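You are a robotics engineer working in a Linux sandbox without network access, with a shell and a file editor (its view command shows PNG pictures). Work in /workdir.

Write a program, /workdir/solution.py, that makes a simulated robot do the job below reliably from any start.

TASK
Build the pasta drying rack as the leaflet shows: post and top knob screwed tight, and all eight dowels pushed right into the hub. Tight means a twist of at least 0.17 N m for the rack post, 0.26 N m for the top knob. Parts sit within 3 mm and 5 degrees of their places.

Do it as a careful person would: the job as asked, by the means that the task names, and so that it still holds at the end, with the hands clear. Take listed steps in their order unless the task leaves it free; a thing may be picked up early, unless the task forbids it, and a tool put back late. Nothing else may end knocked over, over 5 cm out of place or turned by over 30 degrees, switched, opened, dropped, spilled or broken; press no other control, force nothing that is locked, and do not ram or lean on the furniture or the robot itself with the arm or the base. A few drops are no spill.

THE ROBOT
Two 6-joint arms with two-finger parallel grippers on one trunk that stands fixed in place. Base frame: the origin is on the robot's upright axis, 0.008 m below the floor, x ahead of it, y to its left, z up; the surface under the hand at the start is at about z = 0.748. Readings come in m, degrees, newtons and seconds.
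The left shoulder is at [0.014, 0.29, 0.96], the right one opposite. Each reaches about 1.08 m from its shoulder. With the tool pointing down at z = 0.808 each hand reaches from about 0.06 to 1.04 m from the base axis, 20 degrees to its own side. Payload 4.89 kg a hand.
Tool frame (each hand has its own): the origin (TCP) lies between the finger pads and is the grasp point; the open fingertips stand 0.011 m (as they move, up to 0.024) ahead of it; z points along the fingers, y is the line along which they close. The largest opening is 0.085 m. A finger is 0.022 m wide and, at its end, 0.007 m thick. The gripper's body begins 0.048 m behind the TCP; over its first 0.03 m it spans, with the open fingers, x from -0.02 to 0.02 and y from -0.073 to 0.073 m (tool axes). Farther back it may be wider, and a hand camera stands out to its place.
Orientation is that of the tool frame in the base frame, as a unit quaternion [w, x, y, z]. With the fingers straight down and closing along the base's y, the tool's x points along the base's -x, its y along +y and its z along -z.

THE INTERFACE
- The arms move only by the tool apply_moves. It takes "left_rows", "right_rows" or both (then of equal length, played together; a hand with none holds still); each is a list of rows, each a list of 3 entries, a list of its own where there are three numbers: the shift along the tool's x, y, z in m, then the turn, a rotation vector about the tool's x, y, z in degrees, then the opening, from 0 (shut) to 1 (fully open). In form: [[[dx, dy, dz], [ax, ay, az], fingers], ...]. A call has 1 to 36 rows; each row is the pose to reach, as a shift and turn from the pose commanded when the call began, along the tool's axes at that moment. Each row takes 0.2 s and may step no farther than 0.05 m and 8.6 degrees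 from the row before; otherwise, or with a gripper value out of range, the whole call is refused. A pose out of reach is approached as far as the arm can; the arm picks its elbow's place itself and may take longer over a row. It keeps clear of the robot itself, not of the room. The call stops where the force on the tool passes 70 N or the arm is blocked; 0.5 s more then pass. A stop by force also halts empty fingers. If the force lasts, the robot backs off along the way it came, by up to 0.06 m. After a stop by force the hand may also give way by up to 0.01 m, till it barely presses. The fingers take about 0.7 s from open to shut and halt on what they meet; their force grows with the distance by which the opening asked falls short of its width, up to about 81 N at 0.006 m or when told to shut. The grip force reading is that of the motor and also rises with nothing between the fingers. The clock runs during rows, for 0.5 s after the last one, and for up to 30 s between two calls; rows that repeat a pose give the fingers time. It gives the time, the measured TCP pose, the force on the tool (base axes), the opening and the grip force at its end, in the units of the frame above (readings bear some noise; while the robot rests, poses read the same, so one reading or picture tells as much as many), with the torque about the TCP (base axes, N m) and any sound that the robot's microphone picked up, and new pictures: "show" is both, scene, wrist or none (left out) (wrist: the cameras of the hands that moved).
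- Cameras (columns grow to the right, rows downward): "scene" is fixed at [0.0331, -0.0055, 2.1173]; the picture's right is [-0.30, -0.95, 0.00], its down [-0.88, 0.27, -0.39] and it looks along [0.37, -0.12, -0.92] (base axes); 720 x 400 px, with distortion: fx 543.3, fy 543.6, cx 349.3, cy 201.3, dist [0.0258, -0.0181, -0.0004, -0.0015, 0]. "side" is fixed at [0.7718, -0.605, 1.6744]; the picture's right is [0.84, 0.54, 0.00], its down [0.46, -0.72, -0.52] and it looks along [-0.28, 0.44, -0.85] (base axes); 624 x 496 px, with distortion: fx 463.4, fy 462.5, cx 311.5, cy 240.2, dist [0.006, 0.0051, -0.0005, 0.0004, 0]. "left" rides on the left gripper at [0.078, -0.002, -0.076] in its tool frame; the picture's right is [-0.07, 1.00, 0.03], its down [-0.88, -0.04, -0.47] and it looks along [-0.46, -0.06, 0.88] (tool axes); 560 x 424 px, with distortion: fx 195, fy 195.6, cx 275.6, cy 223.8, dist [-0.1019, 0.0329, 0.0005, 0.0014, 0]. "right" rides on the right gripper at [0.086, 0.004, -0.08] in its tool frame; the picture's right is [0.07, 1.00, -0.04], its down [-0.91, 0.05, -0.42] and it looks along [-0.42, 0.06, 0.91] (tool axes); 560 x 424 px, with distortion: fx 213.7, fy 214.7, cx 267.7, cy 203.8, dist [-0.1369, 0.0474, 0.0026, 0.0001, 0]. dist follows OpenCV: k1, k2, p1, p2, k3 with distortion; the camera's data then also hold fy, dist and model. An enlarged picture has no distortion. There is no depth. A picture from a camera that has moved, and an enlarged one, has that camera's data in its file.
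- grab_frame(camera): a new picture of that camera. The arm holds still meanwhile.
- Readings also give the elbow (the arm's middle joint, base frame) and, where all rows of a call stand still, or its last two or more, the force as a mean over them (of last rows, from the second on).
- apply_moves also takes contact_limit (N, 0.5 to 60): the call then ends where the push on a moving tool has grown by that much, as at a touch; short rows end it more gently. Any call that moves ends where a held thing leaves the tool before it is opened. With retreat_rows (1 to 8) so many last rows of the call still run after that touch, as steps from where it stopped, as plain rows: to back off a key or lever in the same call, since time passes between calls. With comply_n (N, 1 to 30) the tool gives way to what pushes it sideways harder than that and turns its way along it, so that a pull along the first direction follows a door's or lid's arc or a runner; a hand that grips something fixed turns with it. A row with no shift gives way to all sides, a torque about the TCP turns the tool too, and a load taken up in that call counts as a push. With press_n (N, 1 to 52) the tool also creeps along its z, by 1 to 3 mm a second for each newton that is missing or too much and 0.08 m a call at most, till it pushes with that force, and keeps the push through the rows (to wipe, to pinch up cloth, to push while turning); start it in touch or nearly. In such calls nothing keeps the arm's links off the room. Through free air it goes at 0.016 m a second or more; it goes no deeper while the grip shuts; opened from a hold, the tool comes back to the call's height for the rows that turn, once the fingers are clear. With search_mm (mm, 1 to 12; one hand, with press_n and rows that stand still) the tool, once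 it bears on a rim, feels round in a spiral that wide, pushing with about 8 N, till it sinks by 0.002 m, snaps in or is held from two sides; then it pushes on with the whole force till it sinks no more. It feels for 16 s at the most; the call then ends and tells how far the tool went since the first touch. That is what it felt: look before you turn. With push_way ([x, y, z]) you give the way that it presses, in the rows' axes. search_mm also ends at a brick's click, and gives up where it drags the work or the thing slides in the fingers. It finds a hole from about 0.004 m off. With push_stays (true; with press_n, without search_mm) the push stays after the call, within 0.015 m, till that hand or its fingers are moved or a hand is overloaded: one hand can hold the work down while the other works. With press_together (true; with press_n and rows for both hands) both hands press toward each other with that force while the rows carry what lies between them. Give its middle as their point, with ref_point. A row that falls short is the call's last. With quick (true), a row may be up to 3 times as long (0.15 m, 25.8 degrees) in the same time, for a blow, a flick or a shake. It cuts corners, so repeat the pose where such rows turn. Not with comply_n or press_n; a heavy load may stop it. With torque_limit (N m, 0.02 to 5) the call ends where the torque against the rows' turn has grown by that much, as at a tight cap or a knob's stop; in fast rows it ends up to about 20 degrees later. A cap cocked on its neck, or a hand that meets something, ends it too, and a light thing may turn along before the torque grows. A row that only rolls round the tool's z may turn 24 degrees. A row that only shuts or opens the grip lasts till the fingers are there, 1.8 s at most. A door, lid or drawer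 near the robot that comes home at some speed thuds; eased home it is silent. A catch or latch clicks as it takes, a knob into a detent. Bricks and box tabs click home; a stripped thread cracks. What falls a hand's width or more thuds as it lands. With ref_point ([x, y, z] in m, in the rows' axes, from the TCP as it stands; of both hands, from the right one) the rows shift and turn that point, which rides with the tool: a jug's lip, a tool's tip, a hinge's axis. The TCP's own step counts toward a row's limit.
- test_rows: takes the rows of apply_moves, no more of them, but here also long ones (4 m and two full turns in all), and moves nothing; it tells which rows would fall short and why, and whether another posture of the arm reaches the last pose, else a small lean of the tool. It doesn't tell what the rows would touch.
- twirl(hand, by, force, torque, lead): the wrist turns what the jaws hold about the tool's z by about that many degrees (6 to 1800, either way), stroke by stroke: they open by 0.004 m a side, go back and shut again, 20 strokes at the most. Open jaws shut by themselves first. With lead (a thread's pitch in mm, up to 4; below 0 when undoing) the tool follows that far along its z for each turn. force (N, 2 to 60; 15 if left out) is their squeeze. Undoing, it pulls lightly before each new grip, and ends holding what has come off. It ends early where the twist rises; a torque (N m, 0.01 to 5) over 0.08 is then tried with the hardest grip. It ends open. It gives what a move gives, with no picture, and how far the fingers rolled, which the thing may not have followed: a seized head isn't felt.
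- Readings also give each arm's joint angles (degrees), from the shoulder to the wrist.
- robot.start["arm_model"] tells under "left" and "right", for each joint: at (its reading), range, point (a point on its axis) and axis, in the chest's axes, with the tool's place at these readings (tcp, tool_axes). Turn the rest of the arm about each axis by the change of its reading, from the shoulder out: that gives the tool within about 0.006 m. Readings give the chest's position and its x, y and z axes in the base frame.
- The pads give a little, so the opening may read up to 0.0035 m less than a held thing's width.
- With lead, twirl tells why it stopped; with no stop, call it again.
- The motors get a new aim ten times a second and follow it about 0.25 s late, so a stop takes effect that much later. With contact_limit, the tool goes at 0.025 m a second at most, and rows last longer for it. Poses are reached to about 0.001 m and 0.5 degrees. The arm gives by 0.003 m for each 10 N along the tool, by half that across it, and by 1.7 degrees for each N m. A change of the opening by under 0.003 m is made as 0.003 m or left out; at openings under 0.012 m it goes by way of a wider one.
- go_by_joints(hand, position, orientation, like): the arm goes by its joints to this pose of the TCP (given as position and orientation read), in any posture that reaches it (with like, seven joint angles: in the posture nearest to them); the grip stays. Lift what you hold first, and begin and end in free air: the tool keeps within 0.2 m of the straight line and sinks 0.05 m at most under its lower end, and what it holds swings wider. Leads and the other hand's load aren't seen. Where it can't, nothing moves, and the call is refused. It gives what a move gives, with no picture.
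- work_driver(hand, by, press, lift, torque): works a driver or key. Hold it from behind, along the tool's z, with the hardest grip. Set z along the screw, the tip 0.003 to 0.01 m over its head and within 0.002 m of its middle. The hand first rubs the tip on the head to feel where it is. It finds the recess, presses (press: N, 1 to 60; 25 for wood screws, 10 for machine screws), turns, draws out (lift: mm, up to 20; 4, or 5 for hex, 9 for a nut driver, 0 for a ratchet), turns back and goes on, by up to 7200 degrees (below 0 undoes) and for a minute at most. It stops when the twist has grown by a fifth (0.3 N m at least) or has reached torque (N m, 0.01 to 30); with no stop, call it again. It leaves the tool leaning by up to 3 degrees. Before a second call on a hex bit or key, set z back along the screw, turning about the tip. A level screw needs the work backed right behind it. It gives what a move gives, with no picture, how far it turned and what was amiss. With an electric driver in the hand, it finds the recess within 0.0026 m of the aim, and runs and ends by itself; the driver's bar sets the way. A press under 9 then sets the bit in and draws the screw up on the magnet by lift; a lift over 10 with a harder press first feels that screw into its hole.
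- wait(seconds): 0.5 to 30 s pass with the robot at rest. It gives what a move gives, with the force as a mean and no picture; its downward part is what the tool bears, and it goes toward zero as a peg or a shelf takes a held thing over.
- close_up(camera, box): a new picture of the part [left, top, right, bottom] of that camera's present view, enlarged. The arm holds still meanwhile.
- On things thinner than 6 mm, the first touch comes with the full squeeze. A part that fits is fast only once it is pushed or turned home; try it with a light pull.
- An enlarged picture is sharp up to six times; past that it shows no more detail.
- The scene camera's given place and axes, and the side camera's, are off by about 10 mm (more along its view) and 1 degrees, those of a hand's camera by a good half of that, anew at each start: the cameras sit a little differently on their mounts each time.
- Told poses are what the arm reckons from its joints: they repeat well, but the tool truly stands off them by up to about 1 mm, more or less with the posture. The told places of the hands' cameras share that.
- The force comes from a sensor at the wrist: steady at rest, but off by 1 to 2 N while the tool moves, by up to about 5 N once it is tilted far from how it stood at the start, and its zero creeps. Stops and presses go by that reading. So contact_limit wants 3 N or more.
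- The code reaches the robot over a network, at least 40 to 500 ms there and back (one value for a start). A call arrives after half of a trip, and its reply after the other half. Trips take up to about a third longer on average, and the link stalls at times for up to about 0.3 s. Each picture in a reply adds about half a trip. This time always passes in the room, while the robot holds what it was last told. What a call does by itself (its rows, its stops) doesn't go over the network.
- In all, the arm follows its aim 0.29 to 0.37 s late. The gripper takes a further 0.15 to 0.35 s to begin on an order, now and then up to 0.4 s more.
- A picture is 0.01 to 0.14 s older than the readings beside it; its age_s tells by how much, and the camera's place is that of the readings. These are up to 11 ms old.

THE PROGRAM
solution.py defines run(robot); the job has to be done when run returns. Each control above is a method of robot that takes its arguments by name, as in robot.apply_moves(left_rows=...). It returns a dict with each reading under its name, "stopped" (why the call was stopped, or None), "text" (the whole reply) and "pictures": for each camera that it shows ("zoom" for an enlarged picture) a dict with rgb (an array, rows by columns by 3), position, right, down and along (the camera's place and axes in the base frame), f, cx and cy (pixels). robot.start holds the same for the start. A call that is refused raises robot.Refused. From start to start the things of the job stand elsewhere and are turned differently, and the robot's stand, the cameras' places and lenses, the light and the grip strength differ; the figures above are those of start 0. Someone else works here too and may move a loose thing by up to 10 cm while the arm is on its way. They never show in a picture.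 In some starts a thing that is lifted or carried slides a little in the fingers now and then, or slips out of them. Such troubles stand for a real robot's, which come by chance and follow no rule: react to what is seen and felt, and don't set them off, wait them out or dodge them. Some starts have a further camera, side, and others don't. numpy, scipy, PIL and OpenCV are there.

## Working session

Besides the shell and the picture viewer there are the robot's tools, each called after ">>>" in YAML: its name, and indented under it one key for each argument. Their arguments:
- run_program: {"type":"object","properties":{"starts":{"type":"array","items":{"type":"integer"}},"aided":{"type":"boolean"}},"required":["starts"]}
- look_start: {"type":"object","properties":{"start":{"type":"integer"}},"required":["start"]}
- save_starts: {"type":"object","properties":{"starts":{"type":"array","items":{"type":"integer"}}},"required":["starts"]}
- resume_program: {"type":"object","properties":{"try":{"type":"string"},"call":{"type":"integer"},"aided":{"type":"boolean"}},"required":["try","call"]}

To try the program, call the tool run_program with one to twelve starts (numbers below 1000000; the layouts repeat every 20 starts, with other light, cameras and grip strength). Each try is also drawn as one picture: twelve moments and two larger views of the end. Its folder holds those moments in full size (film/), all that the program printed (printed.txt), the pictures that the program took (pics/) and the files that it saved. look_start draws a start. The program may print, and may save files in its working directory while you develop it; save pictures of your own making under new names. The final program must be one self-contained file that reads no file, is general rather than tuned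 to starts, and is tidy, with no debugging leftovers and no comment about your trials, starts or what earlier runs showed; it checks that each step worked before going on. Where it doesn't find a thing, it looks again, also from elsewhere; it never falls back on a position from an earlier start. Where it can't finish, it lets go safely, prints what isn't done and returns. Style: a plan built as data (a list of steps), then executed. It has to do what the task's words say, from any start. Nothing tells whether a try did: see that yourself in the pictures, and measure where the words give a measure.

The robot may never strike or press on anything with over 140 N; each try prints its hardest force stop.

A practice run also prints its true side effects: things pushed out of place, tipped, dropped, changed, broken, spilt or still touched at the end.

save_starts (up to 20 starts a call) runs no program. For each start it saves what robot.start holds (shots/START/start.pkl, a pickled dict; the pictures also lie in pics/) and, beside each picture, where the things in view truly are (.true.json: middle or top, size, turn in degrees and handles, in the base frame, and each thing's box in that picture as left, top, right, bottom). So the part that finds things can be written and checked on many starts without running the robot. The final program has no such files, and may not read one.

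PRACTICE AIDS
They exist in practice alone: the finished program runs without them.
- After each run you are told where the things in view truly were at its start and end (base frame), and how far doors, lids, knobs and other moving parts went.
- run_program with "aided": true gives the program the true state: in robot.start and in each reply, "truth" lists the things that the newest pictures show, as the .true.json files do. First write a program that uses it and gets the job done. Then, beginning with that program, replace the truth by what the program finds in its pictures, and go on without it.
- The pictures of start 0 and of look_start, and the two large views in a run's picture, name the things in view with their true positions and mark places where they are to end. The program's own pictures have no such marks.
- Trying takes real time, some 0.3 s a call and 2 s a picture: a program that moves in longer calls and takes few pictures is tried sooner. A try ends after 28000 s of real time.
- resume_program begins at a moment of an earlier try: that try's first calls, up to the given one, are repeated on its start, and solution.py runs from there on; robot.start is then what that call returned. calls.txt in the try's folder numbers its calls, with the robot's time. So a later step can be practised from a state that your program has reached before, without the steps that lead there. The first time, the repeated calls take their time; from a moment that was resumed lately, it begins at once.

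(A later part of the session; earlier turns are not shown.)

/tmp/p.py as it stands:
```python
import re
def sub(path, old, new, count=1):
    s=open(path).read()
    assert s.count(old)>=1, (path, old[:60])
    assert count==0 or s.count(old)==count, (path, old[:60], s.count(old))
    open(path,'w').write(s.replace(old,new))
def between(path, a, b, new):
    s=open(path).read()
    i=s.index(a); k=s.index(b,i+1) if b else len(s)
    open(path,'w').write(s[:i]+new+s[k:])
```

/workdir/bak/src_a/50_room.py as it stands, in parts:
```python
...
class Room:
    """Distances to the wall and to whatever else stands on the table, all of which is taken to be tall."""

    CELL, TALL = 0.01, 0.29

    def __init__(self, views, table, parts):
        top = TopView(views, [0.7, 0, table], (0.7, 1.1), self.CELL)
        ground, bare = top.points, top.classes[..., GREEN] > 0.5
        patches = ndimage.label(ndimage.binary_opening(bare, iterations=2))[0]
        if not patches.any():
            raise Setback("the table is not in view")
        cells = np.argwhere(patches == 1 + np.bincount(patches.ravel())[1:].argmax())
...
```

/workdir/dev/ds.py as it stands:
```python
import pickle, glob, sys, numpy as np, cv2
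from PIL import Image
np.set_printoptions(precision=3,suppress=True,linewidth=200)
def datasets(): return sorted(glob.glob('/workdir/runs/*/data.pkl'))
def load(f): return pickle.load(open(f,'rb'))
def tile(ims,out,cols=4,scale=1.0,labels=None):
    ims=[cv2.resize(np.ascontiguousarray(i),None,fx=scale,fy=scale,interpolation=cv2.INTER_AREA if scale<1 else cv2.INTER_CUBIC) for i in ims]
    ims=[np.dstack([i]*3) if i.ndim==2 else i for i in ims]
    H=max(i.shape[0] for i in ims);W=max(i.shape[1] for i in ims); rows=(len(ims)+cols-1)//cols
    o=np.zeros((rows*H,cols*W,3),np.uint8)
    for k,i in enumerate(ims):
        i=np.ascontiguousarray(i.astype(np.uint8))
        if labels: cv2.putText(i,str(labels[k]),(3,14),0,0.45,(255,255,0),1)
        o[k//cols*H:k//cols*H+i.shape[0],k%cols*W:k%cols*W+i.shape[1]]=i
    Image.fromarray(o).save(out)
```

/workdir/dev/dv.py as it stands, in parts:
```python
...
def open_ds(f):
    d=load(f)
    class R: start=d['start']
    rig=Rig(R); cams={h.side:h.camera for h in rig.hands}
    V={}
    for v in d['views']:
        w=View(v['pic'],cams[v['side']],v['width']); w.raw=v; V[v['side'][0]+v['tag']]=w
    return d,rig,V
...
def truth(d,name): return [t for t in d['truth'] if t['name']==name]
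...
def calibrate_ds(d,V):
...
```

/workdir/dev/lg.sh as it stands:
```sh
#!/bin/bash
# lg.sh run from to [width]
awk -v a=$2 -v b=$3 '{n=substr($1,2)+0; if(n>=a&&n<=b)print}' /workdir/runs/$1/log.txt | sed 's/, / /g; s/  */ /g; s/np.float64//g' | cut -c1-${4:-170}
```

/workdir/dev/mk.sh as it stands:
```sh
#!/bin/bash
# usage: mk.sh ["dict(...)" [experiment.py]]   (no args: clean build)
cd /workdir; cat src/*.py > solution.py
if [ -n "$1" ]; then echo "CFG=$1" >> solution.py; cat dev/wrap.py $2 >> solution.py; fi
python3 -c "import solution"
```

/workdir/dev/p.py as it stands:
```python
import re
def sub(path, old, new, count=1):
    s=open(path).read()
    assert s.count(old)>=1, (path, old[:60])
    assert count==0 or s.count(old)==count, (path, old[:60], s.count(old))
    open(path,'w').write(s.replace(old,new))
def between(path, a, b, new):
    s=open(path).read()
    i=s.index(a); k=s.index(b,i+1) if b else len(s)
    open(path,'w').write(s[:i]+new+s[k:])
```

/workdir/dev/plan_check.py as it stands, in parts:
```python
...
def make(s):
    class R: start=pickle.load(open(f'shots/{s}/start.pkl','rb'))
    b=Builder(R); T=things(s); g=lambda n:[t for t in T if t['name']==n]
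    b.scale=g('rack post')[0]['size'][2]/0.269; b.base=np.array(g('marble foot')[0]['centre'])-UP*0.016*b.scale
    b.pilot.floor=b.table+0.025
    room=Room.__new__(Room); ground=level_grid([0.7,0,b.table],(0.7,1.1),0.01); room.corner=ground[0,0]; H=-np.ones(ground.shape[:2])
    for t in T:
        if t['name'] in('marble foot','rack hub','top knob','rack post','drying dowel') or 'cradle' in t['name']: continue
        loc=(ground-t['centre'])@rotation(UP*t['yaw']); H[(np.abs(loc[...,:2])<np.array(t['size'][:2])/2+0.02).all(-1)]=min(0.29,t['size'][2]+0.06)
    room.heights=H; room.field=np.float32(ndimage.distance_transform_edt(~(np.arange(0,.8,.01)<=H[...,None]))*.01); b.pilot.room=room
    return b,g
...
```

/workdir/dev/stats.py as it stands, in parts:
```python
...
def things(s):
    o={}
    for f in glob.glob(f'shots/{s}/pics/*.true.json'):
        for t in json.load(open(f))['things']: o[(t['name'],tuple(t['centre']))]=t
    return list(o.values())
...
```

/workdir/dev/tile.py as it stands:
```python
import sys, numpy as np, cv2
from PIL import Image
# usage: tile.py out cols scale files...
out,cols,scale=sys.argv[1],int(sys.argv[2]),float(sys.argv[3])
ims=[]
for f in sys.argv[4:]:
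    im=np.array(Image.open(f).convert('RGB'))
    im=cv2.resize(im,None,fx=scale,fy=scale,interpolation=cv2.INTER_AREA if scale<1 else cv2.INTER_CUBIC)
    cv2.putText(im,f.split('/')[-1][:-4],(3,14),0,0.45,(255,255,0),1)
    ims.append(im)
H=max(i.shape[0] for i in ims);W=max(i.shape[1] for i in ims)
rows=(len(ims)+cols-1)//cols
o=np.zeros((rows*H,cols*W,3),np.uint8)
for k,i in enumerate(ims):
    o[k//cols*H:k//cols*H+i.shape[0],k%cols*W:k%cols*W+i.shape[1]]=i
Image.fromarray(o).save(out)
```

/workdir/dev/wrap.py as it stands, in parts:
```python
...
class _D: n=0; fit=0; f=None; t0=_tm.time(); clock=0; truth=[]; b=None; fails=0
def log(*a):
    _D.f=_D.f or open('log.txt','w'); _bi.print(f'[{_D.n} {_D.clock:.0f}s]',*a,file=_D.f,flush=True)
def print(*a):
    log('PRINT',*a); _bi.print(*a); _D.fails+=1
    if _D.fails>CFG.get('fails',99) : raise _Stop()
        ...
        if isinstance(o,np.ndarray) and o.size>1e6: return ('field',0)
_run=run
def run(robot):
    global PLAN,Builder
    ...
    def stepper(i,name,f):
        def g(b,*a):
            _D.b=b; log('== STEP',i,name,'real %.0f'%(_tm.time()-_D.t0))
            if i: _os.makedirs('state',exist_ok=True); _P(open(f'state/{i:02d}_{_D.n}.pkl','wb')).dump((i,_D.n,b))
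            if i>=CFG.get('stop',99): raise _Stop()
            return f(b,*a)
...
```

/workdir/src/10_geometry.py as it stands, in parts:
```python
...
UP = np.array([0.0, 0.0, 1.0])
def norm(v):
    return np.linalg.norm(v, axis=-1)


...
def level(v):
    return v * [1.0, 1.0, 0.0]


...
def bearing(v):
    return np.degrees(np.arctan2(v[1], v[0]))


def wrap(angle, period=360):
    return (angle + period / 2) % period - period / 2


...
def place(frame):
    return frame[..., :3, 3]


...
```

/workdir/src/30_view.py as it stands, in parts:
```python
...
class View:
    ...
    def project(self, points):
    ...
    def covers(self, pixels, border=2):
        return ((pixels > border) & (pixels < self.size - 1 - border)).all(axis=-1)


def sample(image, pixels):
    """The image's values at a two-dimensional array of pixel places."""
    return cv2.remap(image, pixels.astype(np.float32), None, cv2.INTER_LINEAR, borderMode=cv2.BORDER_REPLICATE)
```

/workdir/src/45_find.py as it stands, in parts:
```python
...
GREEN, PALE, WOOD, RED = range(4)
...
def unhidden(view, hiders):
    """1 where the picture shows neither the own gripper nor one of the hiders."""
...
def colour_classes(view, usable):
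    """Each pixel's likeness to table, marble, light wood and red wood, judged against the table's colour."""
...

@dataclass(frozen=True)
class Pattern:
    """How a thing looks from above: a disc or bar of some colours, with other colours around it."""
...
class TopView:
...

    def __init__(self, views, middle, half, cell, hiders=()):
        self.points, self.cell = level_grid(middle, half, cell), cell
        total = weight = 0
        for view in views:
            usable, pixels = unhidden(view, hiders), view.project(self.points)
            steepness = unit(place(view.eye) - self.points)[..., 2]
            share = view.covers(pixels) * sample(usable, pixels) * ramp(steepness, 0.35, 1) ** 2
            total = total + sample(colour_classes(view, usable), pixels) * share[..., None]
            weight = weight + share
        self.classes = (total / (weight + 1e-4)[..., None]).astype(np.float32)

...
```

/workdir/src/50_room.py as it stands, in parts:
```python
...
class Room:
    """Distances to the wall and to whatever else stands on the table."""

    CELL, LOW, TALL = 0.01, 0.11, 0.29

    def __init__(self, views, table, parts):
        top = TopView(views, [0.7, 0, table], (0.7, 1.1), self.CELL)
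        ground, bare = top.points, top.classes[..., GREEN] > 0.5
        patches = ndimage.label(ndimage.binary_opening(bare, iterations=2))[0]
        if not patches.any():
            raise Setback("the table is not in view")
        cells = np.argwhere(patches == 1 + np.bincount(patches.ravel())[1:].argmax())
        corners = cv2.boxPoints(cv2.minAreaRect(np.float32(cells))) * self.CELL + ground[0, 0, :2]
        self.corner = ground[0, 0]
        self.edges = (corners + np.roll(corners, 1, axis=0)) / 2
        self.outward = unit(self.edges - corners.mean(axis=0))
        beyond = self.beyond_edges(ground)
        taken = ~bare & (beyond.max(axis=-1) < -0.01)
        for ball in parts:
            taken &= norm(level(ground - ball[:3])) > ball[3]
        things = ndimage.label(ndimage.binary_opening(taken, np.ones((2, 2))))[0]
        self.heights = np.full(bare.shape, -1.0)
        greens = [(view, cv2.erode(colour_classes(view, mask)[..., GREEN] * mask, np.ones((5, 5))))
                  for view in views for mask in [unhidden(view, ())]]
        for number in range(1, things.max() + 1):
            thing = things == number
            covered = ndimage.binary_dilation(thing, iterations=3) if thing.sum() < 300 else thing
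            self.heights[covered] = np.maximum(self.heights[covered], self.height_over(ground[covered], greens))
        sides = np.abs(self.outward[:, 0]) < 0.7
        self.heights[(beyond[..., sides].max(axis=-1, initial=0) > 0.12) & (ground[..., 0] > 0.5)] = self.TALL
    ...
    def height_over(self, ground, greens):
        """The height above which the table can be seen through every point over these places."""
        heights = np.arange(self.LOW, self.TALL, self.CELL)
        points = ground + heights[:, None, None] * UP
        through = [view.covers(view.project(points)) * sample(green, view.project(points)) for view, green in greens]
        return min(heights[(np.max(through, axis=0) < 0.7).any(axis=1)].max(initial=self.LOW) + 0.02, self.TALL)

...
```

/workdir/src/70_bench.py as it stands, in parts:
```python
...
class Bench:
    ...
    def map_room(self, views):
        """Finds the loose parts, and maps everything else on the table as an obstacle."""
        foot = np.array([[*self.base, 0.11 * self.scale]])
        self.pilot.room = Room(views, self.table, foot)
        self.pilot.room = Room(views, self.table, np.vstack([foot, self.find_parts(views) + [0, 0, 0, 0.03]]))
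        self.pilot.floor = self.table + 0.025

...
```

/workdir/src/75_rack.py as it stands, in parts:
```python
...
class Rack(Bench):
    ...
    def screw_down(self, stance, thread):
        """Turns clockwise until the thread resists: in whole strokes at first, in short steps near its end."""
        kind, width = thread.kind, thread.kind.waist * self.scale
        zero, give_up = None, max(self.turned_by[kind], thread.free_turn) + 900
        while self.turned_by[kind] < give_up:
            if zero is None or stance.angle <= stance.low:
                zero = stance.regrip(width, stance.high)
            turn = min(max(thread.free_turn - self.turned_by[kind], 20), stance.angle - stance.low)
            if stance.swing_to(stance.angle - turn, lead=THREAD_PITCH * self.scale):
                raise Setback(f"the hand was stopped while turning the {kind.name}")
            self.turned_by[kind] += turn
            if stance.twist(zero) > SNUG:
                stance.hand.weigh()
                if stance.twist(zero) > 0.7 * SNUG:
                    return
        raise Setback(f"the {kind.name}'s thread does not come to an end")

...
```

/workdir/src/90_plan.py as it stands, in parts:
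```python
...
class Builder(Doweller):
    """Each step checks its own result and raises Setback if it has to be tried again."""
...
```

```bash
cd /workdir && dev/lg.sh 022_start100 156 181 150 | sed 's/push //' | awk 'NR<6 || NR>30'; tail -3 runs/022_start100/calls.txt; sed -n 180,184p runs/022_start100/calls.txt
```

```text
[156 298s] load dowel at [ 550 -292 1025] ax [-0.771 -0.637 0.005] sup 0.99 err [0.2 0. 1.7] true yaw 130.0 tilt 90 in_hand [-97.788 -1.089 63.849] [ 
[158 302s] weigh r 3 [0.5394 -0.3007 1.0398] Z [19.3 15.8] F [-0.2 0.1 -1.0] T [-0.05 -0.08 -0.01] w 0.0127 33.9
[159 303s] g l 3 [0.6571 -0.1944 1.0635] Z [ 12.7 -15.1] F [-0.2 -0.8 0.1] T [0.13 0.04 0.01] w 0.0387 33.5
[159 303s] g r 3 [0.5414 -0.2983 1.0398] Z [19.4 15.9] F [0.1 0.1 -0.9] T [-0.03 -0.06 0.02] w 0.0127 33.7
[160 304s] g l 3 [0.6571 -0.1944 1.0635] Z [ 12.7 -15.1] F [-0.1 -1.0 0.0] T [0.15 0.05 0.01] w 0.0387 33.3
[173 322s] g l 3 [0.6575 -0.1937 1.0641] Z [ 12.6 -15.2] F [25.0 26.9 6.1] T [0.7 -0.7 0.29] w 0.0387 33.8
[173 322s] g r 3 [0.5575 -0.2856 1.0397] Z [18.6 15.6] F [-29.8 -25.5 0.0] T [-0.38 0.45 -0.02] w 0.0127 34.3
[174 324s] g l 3 [0.6579 -0.1941 1.0642] Z [ 12.6 -14.9] F [27.0 29.9 7.7] T [0.76 -0.75 0.18] w 0.0387 33.6
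[174 324s] g r 3 [0.5587 -0.2847 1.0398] Z [18.5 15.6] F [-27.8 -25.5 -0.6] T [-0.42 0.42 -0.11] w 0.0127 33.7
[175 325s] g l 3 [0.6577 -0.1936 1.0641] Z [ 12.8 -15.1] F [29.6 30.9 9.6] T [0.7 -0.8 0.24] w 0.0387 33.7
[175 325s] g r 3 [0.5596 -0.2838 1.0398] Z [18.3 15.6] F [-30.8 -27.0 -0.6] T [-0.44 0.43 -0.03] w 0.0127 34.2
[176 327s] g l 3 [0.6574 -0.1942 1.0643] Z [ 13. -15.] F [32.7 32.6 11.2] T [0.78 -0.81 0.22] w 0.0387 34.2
[176 327s] g r 3 [0.5604 -0.2832 1.0404] Z [18.4 15.4] F [-31.5 -28.2 -1.0] T [-0.4 0.4 -0.03] w 0.0127 33.8
[177 328s] g l 3 [0.6578 -0.1938 1.064] Z [ 13.2 -14.8] F [36.6 34.6 10.5] T [0.83 -0.83 0.28] w 0.0387 33.5
[177 328s] g r 3 [0.5612 -0.2829 1.0398] Z [18.3 15.6] F [-35.5 -30.8 0.7] T [-0.41 0.41 0.03] w 0.0127 33.6
[178 329s] g l 3 [0.6576 -0.1941 1.0642] Z [ 12.9 -14.8] F [40.4 35.9 10.4] T [0.92 -1.04 0.4] w 0.0384 33.7
[178 329s] g r 3 [0.5609 -0.2831 1.0397] Z [18.5 15.6] F [-37.8 -32.1 -0.7] T [-0.34 0.36 0.01] w 0.0127 33.9
[179 331s] g l 4 [0.6577 -0.1938 1.0643] Z [ 12.8 -14.8] F [1.8 1.3 1.4] T [0.15 -0.04 0.02] w 0.0387 33.5
[179 331s] g r 4 [0.5608 -0.2833 1.0395] Z [18.6 15.7] F [2.1 0.1 -3.2] T [-0.15 0.27 -0.05] w 0.0127 33.0
[179 331s] pushed 26.7 of 25.8 sliding 39 home True
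[180 331s] load dowel at [ 583 -264 1025] ax [-0.762 -0.648 -0.01 ] sup 0.93 err [0.9 0.5 1.9] true yaw 131.0 tilt 90 in_hand [-98.79 -1.002 61.507] [
678 1128.8 s apply_moves
679 1130.2 s apply_moves
680 1133.2 s apply_moves
180 331.3 s close_up
181 333.0 s apply_moves
182 334.4 s apply_moves
183 336.9 s apply_moves
184 338.3 s apply_moves
```

```bash
cd /workdir && python3 - <<'E'
import sys; sys.path.insert(0,'dev')
from p import *
sub('src/75_rack.py',"thread.free_turn) + 900","thread.free_turn) + 1300")
sub('dev/wrap.py',"""            if i: _os.makedirs('state'""","""            if i>2 and _D.truth: _state(robot,b)
            if i: _os.makedirs('state'""")
sub('dev/wrap.py',"_run=run\n","""def _state(robot,b):
    T=robot.grab_frame(camera='side' if 'side' in robot.start['pictures'] else 'scene').get('truth') or []; _D.n+=1
    g=lambda n:[t for t in T if t['name']==n]; s=' '.join(f"{n[-4:]} {(np.array(t['centre'])*1000).round().astype(int)} y{t['yaw']:.0f} t{t['tilt']}" for n in('marble foot','rack post','rack hub','top knob') for t in g(n))
    log('TRUE',s)
    for h in g('rack hub'):
        D=[(np.array(t['centre'])-h['centre']) for t in g('drying dowel')]
        log('DOWELS',sorted((round((bearing(d)-h['yaw'])/45)%8,round(float(norm(level(d))-.096*b.scale)*1000,1),round(float(d[2]+.008*b.scale)*1000,1)) for d in D if norm(d)<.13 and h['centre'][2]>.9))
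_run=run
""")
E
dev/mk.sh "dict(fails=6,trace=('push','lower_on','set_knob','tighten'))" && python3 dev/tile.py viz/a.png 2 2.5 runs/022_start100/room.png runs/022_start101/room.png; ls runs/022_start100/fits | head -40 | tr '\n' ' '
```

```text
022_calibrate.jpg 035_calibrate.jpg 038_locate.jpg 040_fetch.jpg 051_locate.jpg 054_locate.jpg 056_fetch.jpg 062_sight_load.jpg 063_sight_rack.jpg 070_sight_rack.jpg 111_locate.jpg 114_fetch.jpg 120_sight_load.jpg 121_sight_rack.jpg 130_sight_rack.jpg 134_sight_rack.jpg 135_sight_rack.jpg 142_sight_rack.jpg 145_locate.jpg 147_fetch.jpg 153_sight_rack.jpg 156_sight_load.jpg 180_sight_load.jpg 190_sight_rack.jpg 193_locate.jpg 195_fetch.jpg 201_sight_rack.jpg 204_sight_load.jpg 228_sight_load.jpg 238_sight_rack.jpg 241_locate.jpg 243_fetch.jpg 249_sight_rack.jpg 252_sight_load.jpg 275_sight_load.jpg 285_sight_rack.jpg 287_sight_rack.jpg 290_locate.jpg 292_fetch.jpg 298_sight_rack.jpg 
```

View /workdir/viz/a.png

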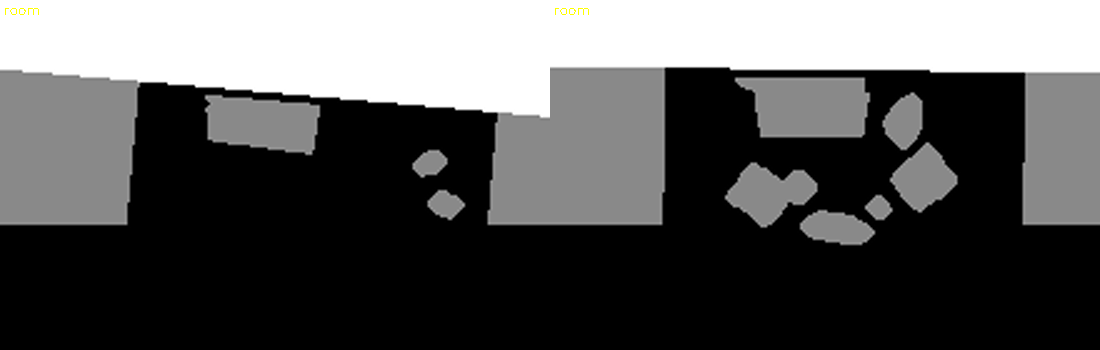

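```bash
cd /workdir && python3 - <<'E'
import sys; sys.path.insert(0,'dev')
from p import *
between('src/50_room.py','    def height_over','    def beyond_edges','''    def height_over(self, ground, greens):
        """The height by which the table has been seen through the air over each of these places."""
        points = ground + np.arange(self.LOW, self.TALL, self.CELL)[:, None, None] * UP
        through = [view.covers(view.project(points)) * sample(green, view.project(points)) for view, green in greens]
        solid = np.logical_and.accumulate(np.max(through, axis=0) < 0.7)
        return min(self.LOW + self.CELL * solid.any(axis=1).sum() + 0.02, self.TALL)

''')
E
cat > dev/room_check.py <<'E'
import sys; sys.path.insert(0,'/workdir/dev')
from dv import *
ims=[]
for s in (100,101,102,103):
    d,rig,V=open_ds(f'runs/018_start{s}/data.pkl'); out=calibrate_ds(d,V)
    class R: start=d['start']
    b=Builder(R); b.base,b.scale=out['r']
    views=[v for k,v in V.items() if np.any(v.distortion)]
    if s==100: print([k for k,v in V.items() if np.any(v.distortion)])
    views=[v for v in views if place(v.eye)[2]>1.0][:10]
    b.map_room(views); r=b.pilot.room
    print(s,len(views),[(t['name'],t['size'][2],round(r.heights[tuple(np.rint((t['centre']-r.corner)[:2]/.01).astype(int))],2)) for t in d['truth'] if not any(w in t['name'] for w in('rack','dowel','cradle','foot','knob'))])
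    im=cv2.cvtColor((r.heights.clip(0,.4)/.4*255).astype(np.uint8),cv2.COLOR_GRAY2BGR)
    for p in r.free_places: im[tuple(np.rint((p-r.corner)[:2]/.01).astype(int))]=(0,255,0)
    ims.append(im[::-1,::-1])
cv2.imwrite('viz/a.png',cv2.resize(np.vstack([np.hstack(ims[:2]),np.hstack(ims[2:])]),None,fx=2,fy=2,interpolation=0))
E
python3 dev/room_check.py
```

```text
['ls0', 'rs0', 'ls1', 'rs1', 'lw0', 'lw1', 'lhubw', 'ldowelw', 'rw0', 'rw1', 'rpostw', 'rknobw', 'rdowelw']
100 9 [('balsamic bottle', 0.151, np.float64(0.29)), ('tumbler', 0.092, np.float64(0.29)), ('leaflet', 0.268, np.float64(0.29))]
101 9 [('spray bottle', 0.27, np.float64(0.29)), ('leaflet', 0.258, np.float64(0.29)), ('tumbler', 0.092, np.float64(-1.0))]
102 9 [('pink salt rock', 0.108, np.float64(0.29)), ('leaflet', 0.281, np.float64(0.29)), ('spray bottle', 0.27, np.float64(0.29))]
103 9 [('chilli oil bottle', 0.202, np.float64(0.29)), ('leaflet', 0.274, np.float64(0.29))]
```

View /workdir/viz/a.png

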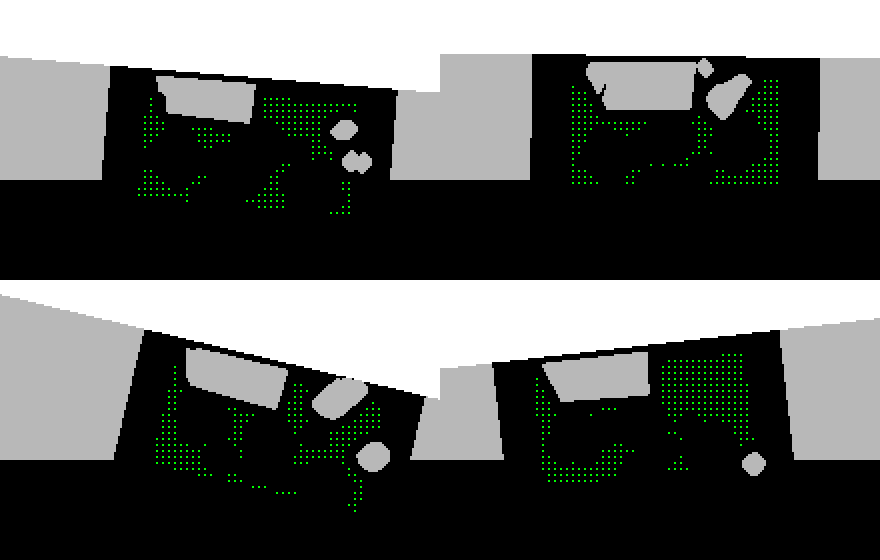

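```bash
cd /workdir && cat > /tmp/t.py <<'E'
import sys; sys.path.insert(0,'/workdir/dev')
from dv import *
ims=[]
for s in (100,101):
    d,rig,V=open_ds(f'runs/018_start{s}/data.pkl')
    t=truth(d,'tumbler')[0]; print(t['centre'],t['size'])
    row=[]
    for k in ('ls0','ls1','rs0','rs1'):
        v=V[k]; p=v.project(np.array(t['centre'])); 
        c=cv2.getRectSubPix(v.rgb,(90,90),tuple(map(float,p))); g=cv2.getRectSubPix((colour_classes(v,unhidden(v,()))[...,0]*255).astype(np.uint8),(90,90),tuple(map(float,p)))
        row+=[c,np.dstack([g]*3)]
    ims.append(np.hstack(row))
cv2.imwrite('viz/a.png',cv2.resize(np.vstack(ims),None,fx=1.7,fy=1.7)[...,::-1])
from stats import things
import collections
D=collections.defaultdict(list)
for s in range(60):
    T=things(s)
    for t in T:
        if not any(w in t['name'] for w in('rack','dowel','cradle','foot','knob','leaflet')):
            D[t['name']].append([min([norm(level(np.array(t['centre'])-o['centre'])) for o in T if o['name']==n],default=9) for n in('marble foot','drying dowel','rack hub','top knob','rack post')])
for k,v in D.items(): print(k,len(v),np.min(v,axis=0).round(3),np.median(v,axis=0).round(3))
E
python3 /tmp/t.py
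```

```text
[0.577, -0.676, 0.794] [0.08, 0.078, 0.092]
[0.968, 0.381, 0.78] [0.08, 0.078, 0.092]
tumbler 6 [0.322 0.176 0.389 0.173 0.238] [0.404 0.221 0.523 0.236 0.388]
balsamic bottle 7 [0.209 0.198 0.438 0.139 0.244] [0.235 0.199 0.46  0.235 0.367]
spray bottle 8 [0.299 0.21  0.163 0.173 0.403] [0.354 0.21  0.457 0.316 0.424]
pink salt rock 6 [0.382 0.213 0.543 0.258 0.465] [0.446 0.24  0.638 0.282 0.473]
chilli oil bottle 15 [0.242 0.172 0.279 0.16  0.343] [0.323 0.191 0.487 0.23  0.485]
```

View /workdir/viz/a.png

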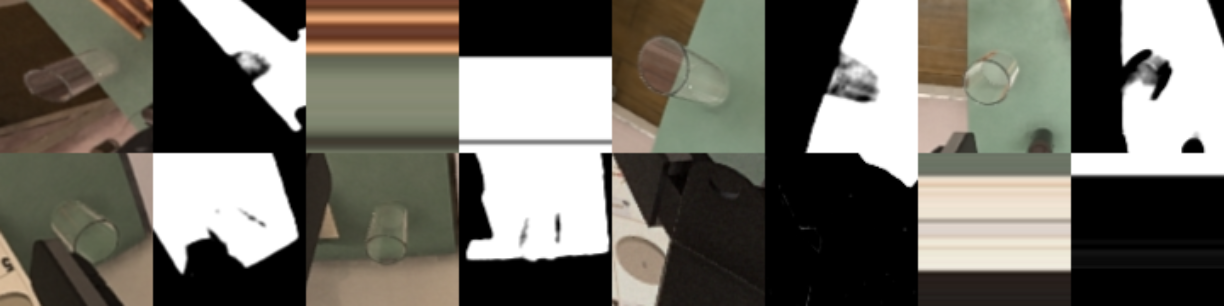

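```bash
cd /workdir && cat > /tmp/t.py <<'E'
import sys; sys.path.insert(0,'/workdir/dev')
from dv import *
ims=[]
def glints(v,green):
    light=np.log(v.rgb.mean(axis=2,dtype=np.float32)+8)
    lines=np.abs(cv2.GaussianBlur(light,(0,0),0.8)-cv2.medianBlur(light,5))
    lines=np.abs(cv2.GaussianBlur(light,(0,0),0.8)-ndimage.median_filter(light,9))
    ground=ndimage.binary_erosion(ndimage.binary_closing(green>0.5,iterations=3),iterations=4)
    n=np.median(lines[ground]); print(round(float(n),4),end=' ')
    return lines*ground
for s,ks in ((100,('rs0','rs1','rw0')),(101,('ls0','ls1','lw0')),(102,('ls0','rs1','rw1'))):
    d,rig,V=open_ds(f'runs/018_start{s}/data.pkl')
    row=[]
    for k in ks:
        v=V[k]; m=unhidden(v,()); g=colour_classes(v,m)[...,0]*m
        L=glints(v,g); im=v.rgb.copy(); im[L>0.02]=(255,255,0); im[L>0.035]=(255,0,0)
        row+=[im]
    ims.append(np.hstack(row))
cv2.imwrite('viz/a.png',cv2.resize(np.vstack(ims),None,fx=.9,fy=.9,interpolation=cv2.INTER_AREA)[...,::-1])
E
python3 /tmp/t.py
```

```text
0.0033 0.0036 0.0031 0.0055 0.0057 0.0049 0.0053 0.0051 0.0051 
```

View /workdir/viz/a.png

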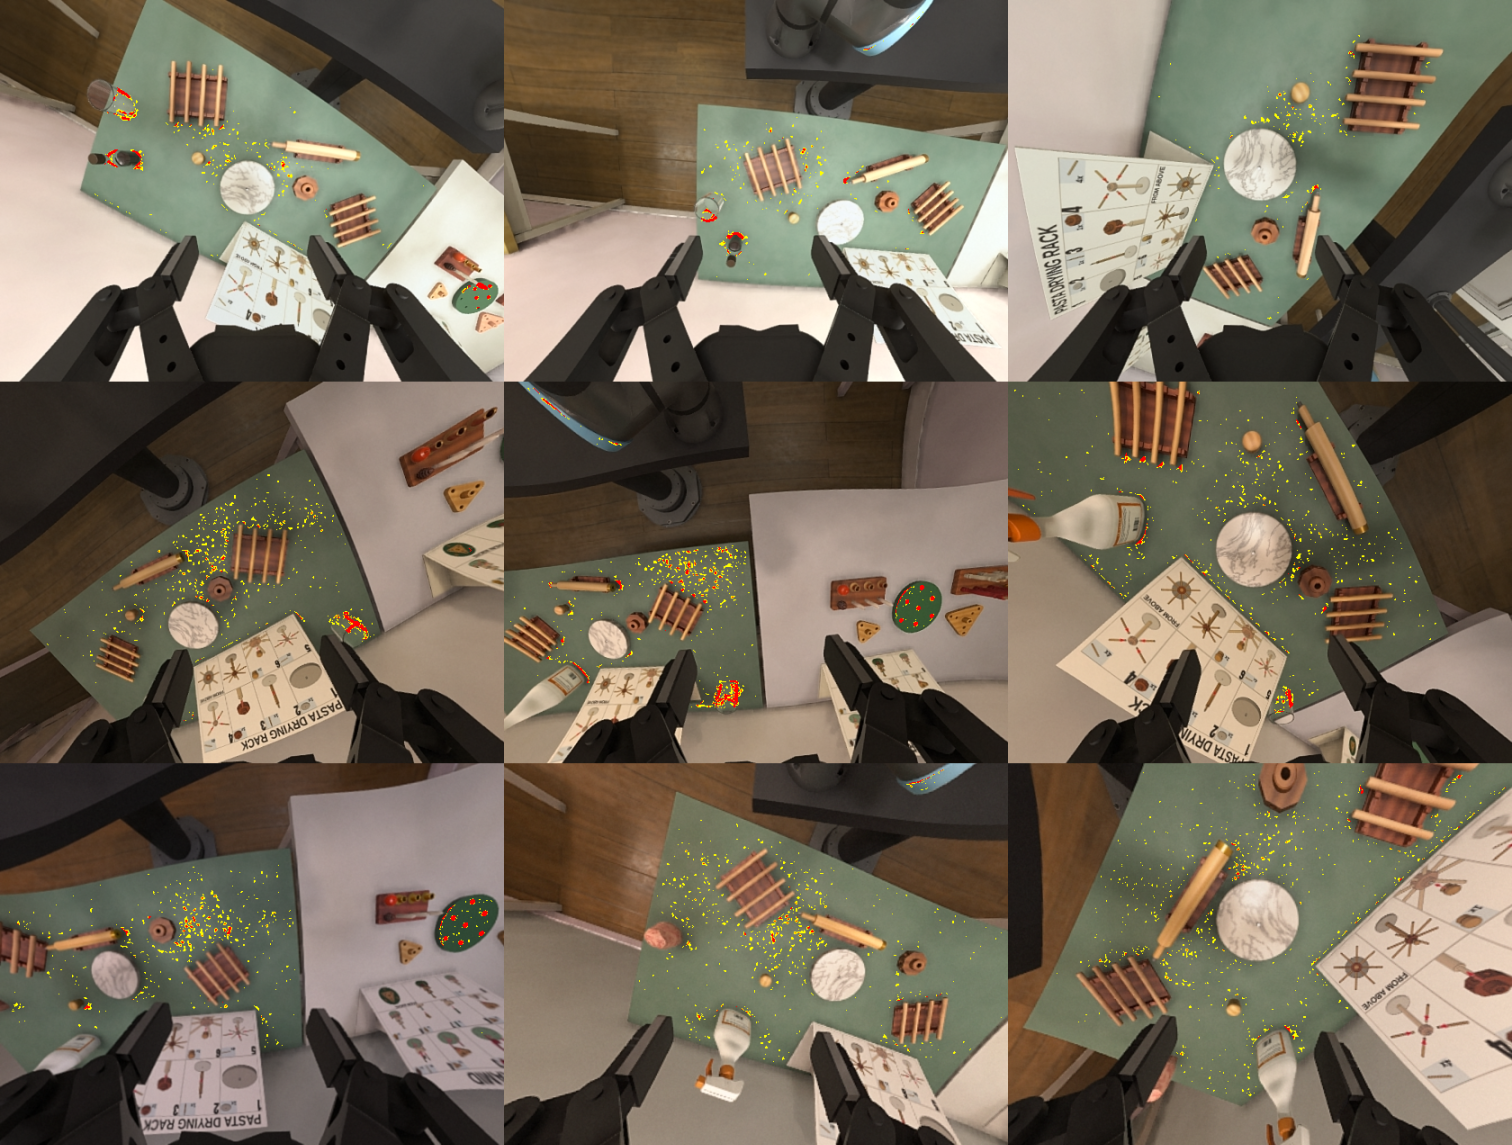

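```bash
cd /workdir && python3 - <<'E'
import sys; sys.path.insert(0,'dev')
from p import *
f='src/50_room.py'
between(f,'    def height_over','    def beyond_edges','')
sub(f,'CELL, LOW, TALL = 0.01, 0.11, 0.29','CELL, TALL = 0.01, 0.29')
sub(f,"(0.7, 1.1), self.CELL)","(0.7, 1.1), self.CELL, classify=classes_without_glass)")
between(f,"        self.heights = np.full(bare.shape, -1.0)","        sides = ","""        small = (things > 0) & (np.bincount(things.ravel())[things] < 300)
        self.heights = np.where((things > 0) | ndimage.binary_dilation(small, iterations=3), self.TALL, -1.0)
""")
f='src/45_find.py'
sub(f,'''@dataclass(frozen=True)
class Pattern''','''def classes_without_glass(view, usable):
    """Colour classes in which the table does not count where thin lines betray a clear thing on it."""
    classes = colour_classes(view, usable)
    light = np.log(view.rgb.mean(axis=2, dtype=np.float32) + 8)
    lines = np.abs(cv2.GaussianBlur(light, (0, 0), 0.8) - ndimage.median_filter(light, 9)) > 0.033
    lines &= ndimage.binary_erosion(ndimage.binary_closing(classes[..., GREEN] > 0.5, iterations=3), iterations=4)
    strokes = ndimage.label(lines, np.ones((3, 3)))[0]
    lines &= np.bincount(strokes.ravel())[strokes] >= 12
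    classes[ndimage.binary_closing(ndimage.binary_dilation(lines, iterations=3), iterations=8), GREEN] = 0
    return classes


@dataclass(frozen=True)
class Pattern''')
sub(f,"cell, hiders=()):","cell, hiders=(), classify=colour_classes):")
sub(f,"sample(colour_classes(view, usable), pixels)","sample(classify(view, usable), pixels)")
sub('dev/plan_check.py',"/2+0.02).all(-1)]=min(0.29,t['size'][2]+0.06)","/2+0.03).all(-1)&(norm(loc[...,:2])<max(t['size'][:2])/2+.03)]=0.29")
E
time python3 dev/room_check.py; python3 dev/plan_check.py $(seq 0 19) > /tmp/pc1.txt & python3 dev/plan_check.py $(seq 20 39) > /tmp/pc2.txt; wait; cat /tmp/pc1.txt /tmp/pc2.txt | grep -E ' ([1-9]|[1-9][0-9]+|inf)\.[0-9][lr/]|cannot|neither|no loose'
```

```text
['ls0', 'rs0', 'ls1', 'rs1', 'lw0', 'lw1', 'lhubw', 'ldowelw', 'rw0', 'rw1', 'rpostw', 'rknobw', 'rdowelw']
100 9 [('balsamic bottle', 0.151, np.float64(0.29)), ('tumbler', 0.092, np.float64(0.29)), ('leaflet', 0.268, np.float64(0.29))]
101 9 [('spray bottle', 0.27, np.float64(0.29)), ('leaflet', 0.258, np.float64(0.29)), ('tumbler', 0.092, np.float64(-1.0))]
102 9 [('pink salt rock', 0.108, np.float64(0.29)), ('leaflet', 0.281, np.float64(0.29)), ('spray bottle', 0.27, np.float64(0.29))]
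103 9 [('chilli oil bottle', 0.202, np.float64(0.29)), ('leaflet', 0.274, np.float64(0.29))]
10 post 0.1l27 turn r0 -180,160 | hub 0.1l10 | [r t28 -70,110] 12.9/13 1.6/19 12.6/5 8.7/13 [l t28 -100,90] 0.1/33 0.1/33 0.1/33 0.1/33 turn r10 -100,100
16 post 0.1r35 turn r0 -180,160 | hub 0.1l0 | [r t0 -150,180] 0.1/33 0.1/33 0.1/33 0.1/33 [l t0 -190,140] 0.3/35 0.8/35 3.2/35 2.3/33 turn l0 -160,180
30 post 0.1l27 turn r0 -180,160 | hub 0.1l10 | [r t28 -70,110] 12.9/13 1.6/19 12.6/5 8.7/13 [l t28 -100,90] 0.1/33 0.1/33 0.1/33 0.1/33 turn r10 -100,100
real	0m42.058s
user	0m41.083s
sys	0m1.891s
```

View /workdir/viz/a.png

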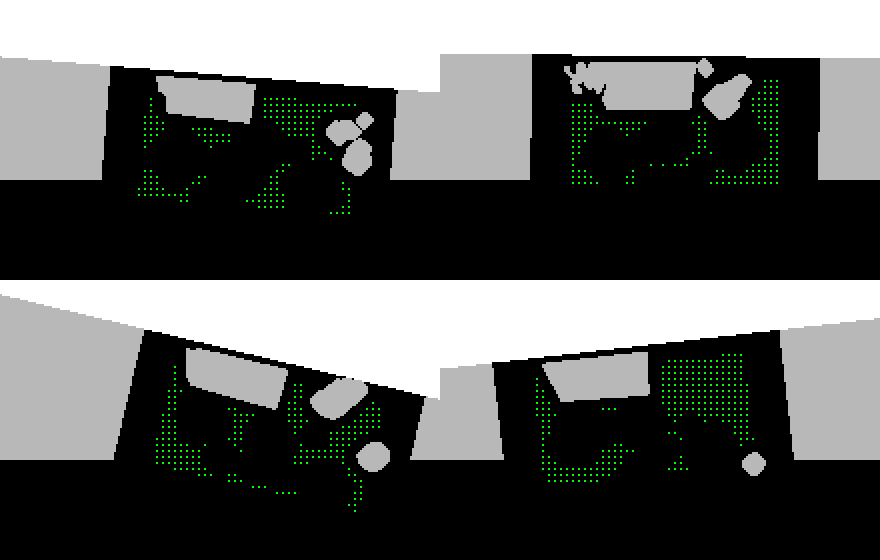

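```bash
cd /workdir && python3 - <<'E'
import sys; sys.path.insert(0,'dev')
from p import *
sub('src/50_room.py',"ndimage.label(ndimage.binary_opening(taken, np.ones((2, 2))))[0]","ndimage.label(ndimage.binary_closing(ndimage.binary_opening(taken, np.ones((2, 2))), iterations=2))[0]")
E
dev/mk.sh "dict(fails=6,trace=('push','lower_on','set_knob','tighten'))"; df -h /workdir | tail -1; du -sh runs/022_start100
```

```text
/dev/vda        252G  2.5G   79G   4% /
73M	runs/022_start100
```

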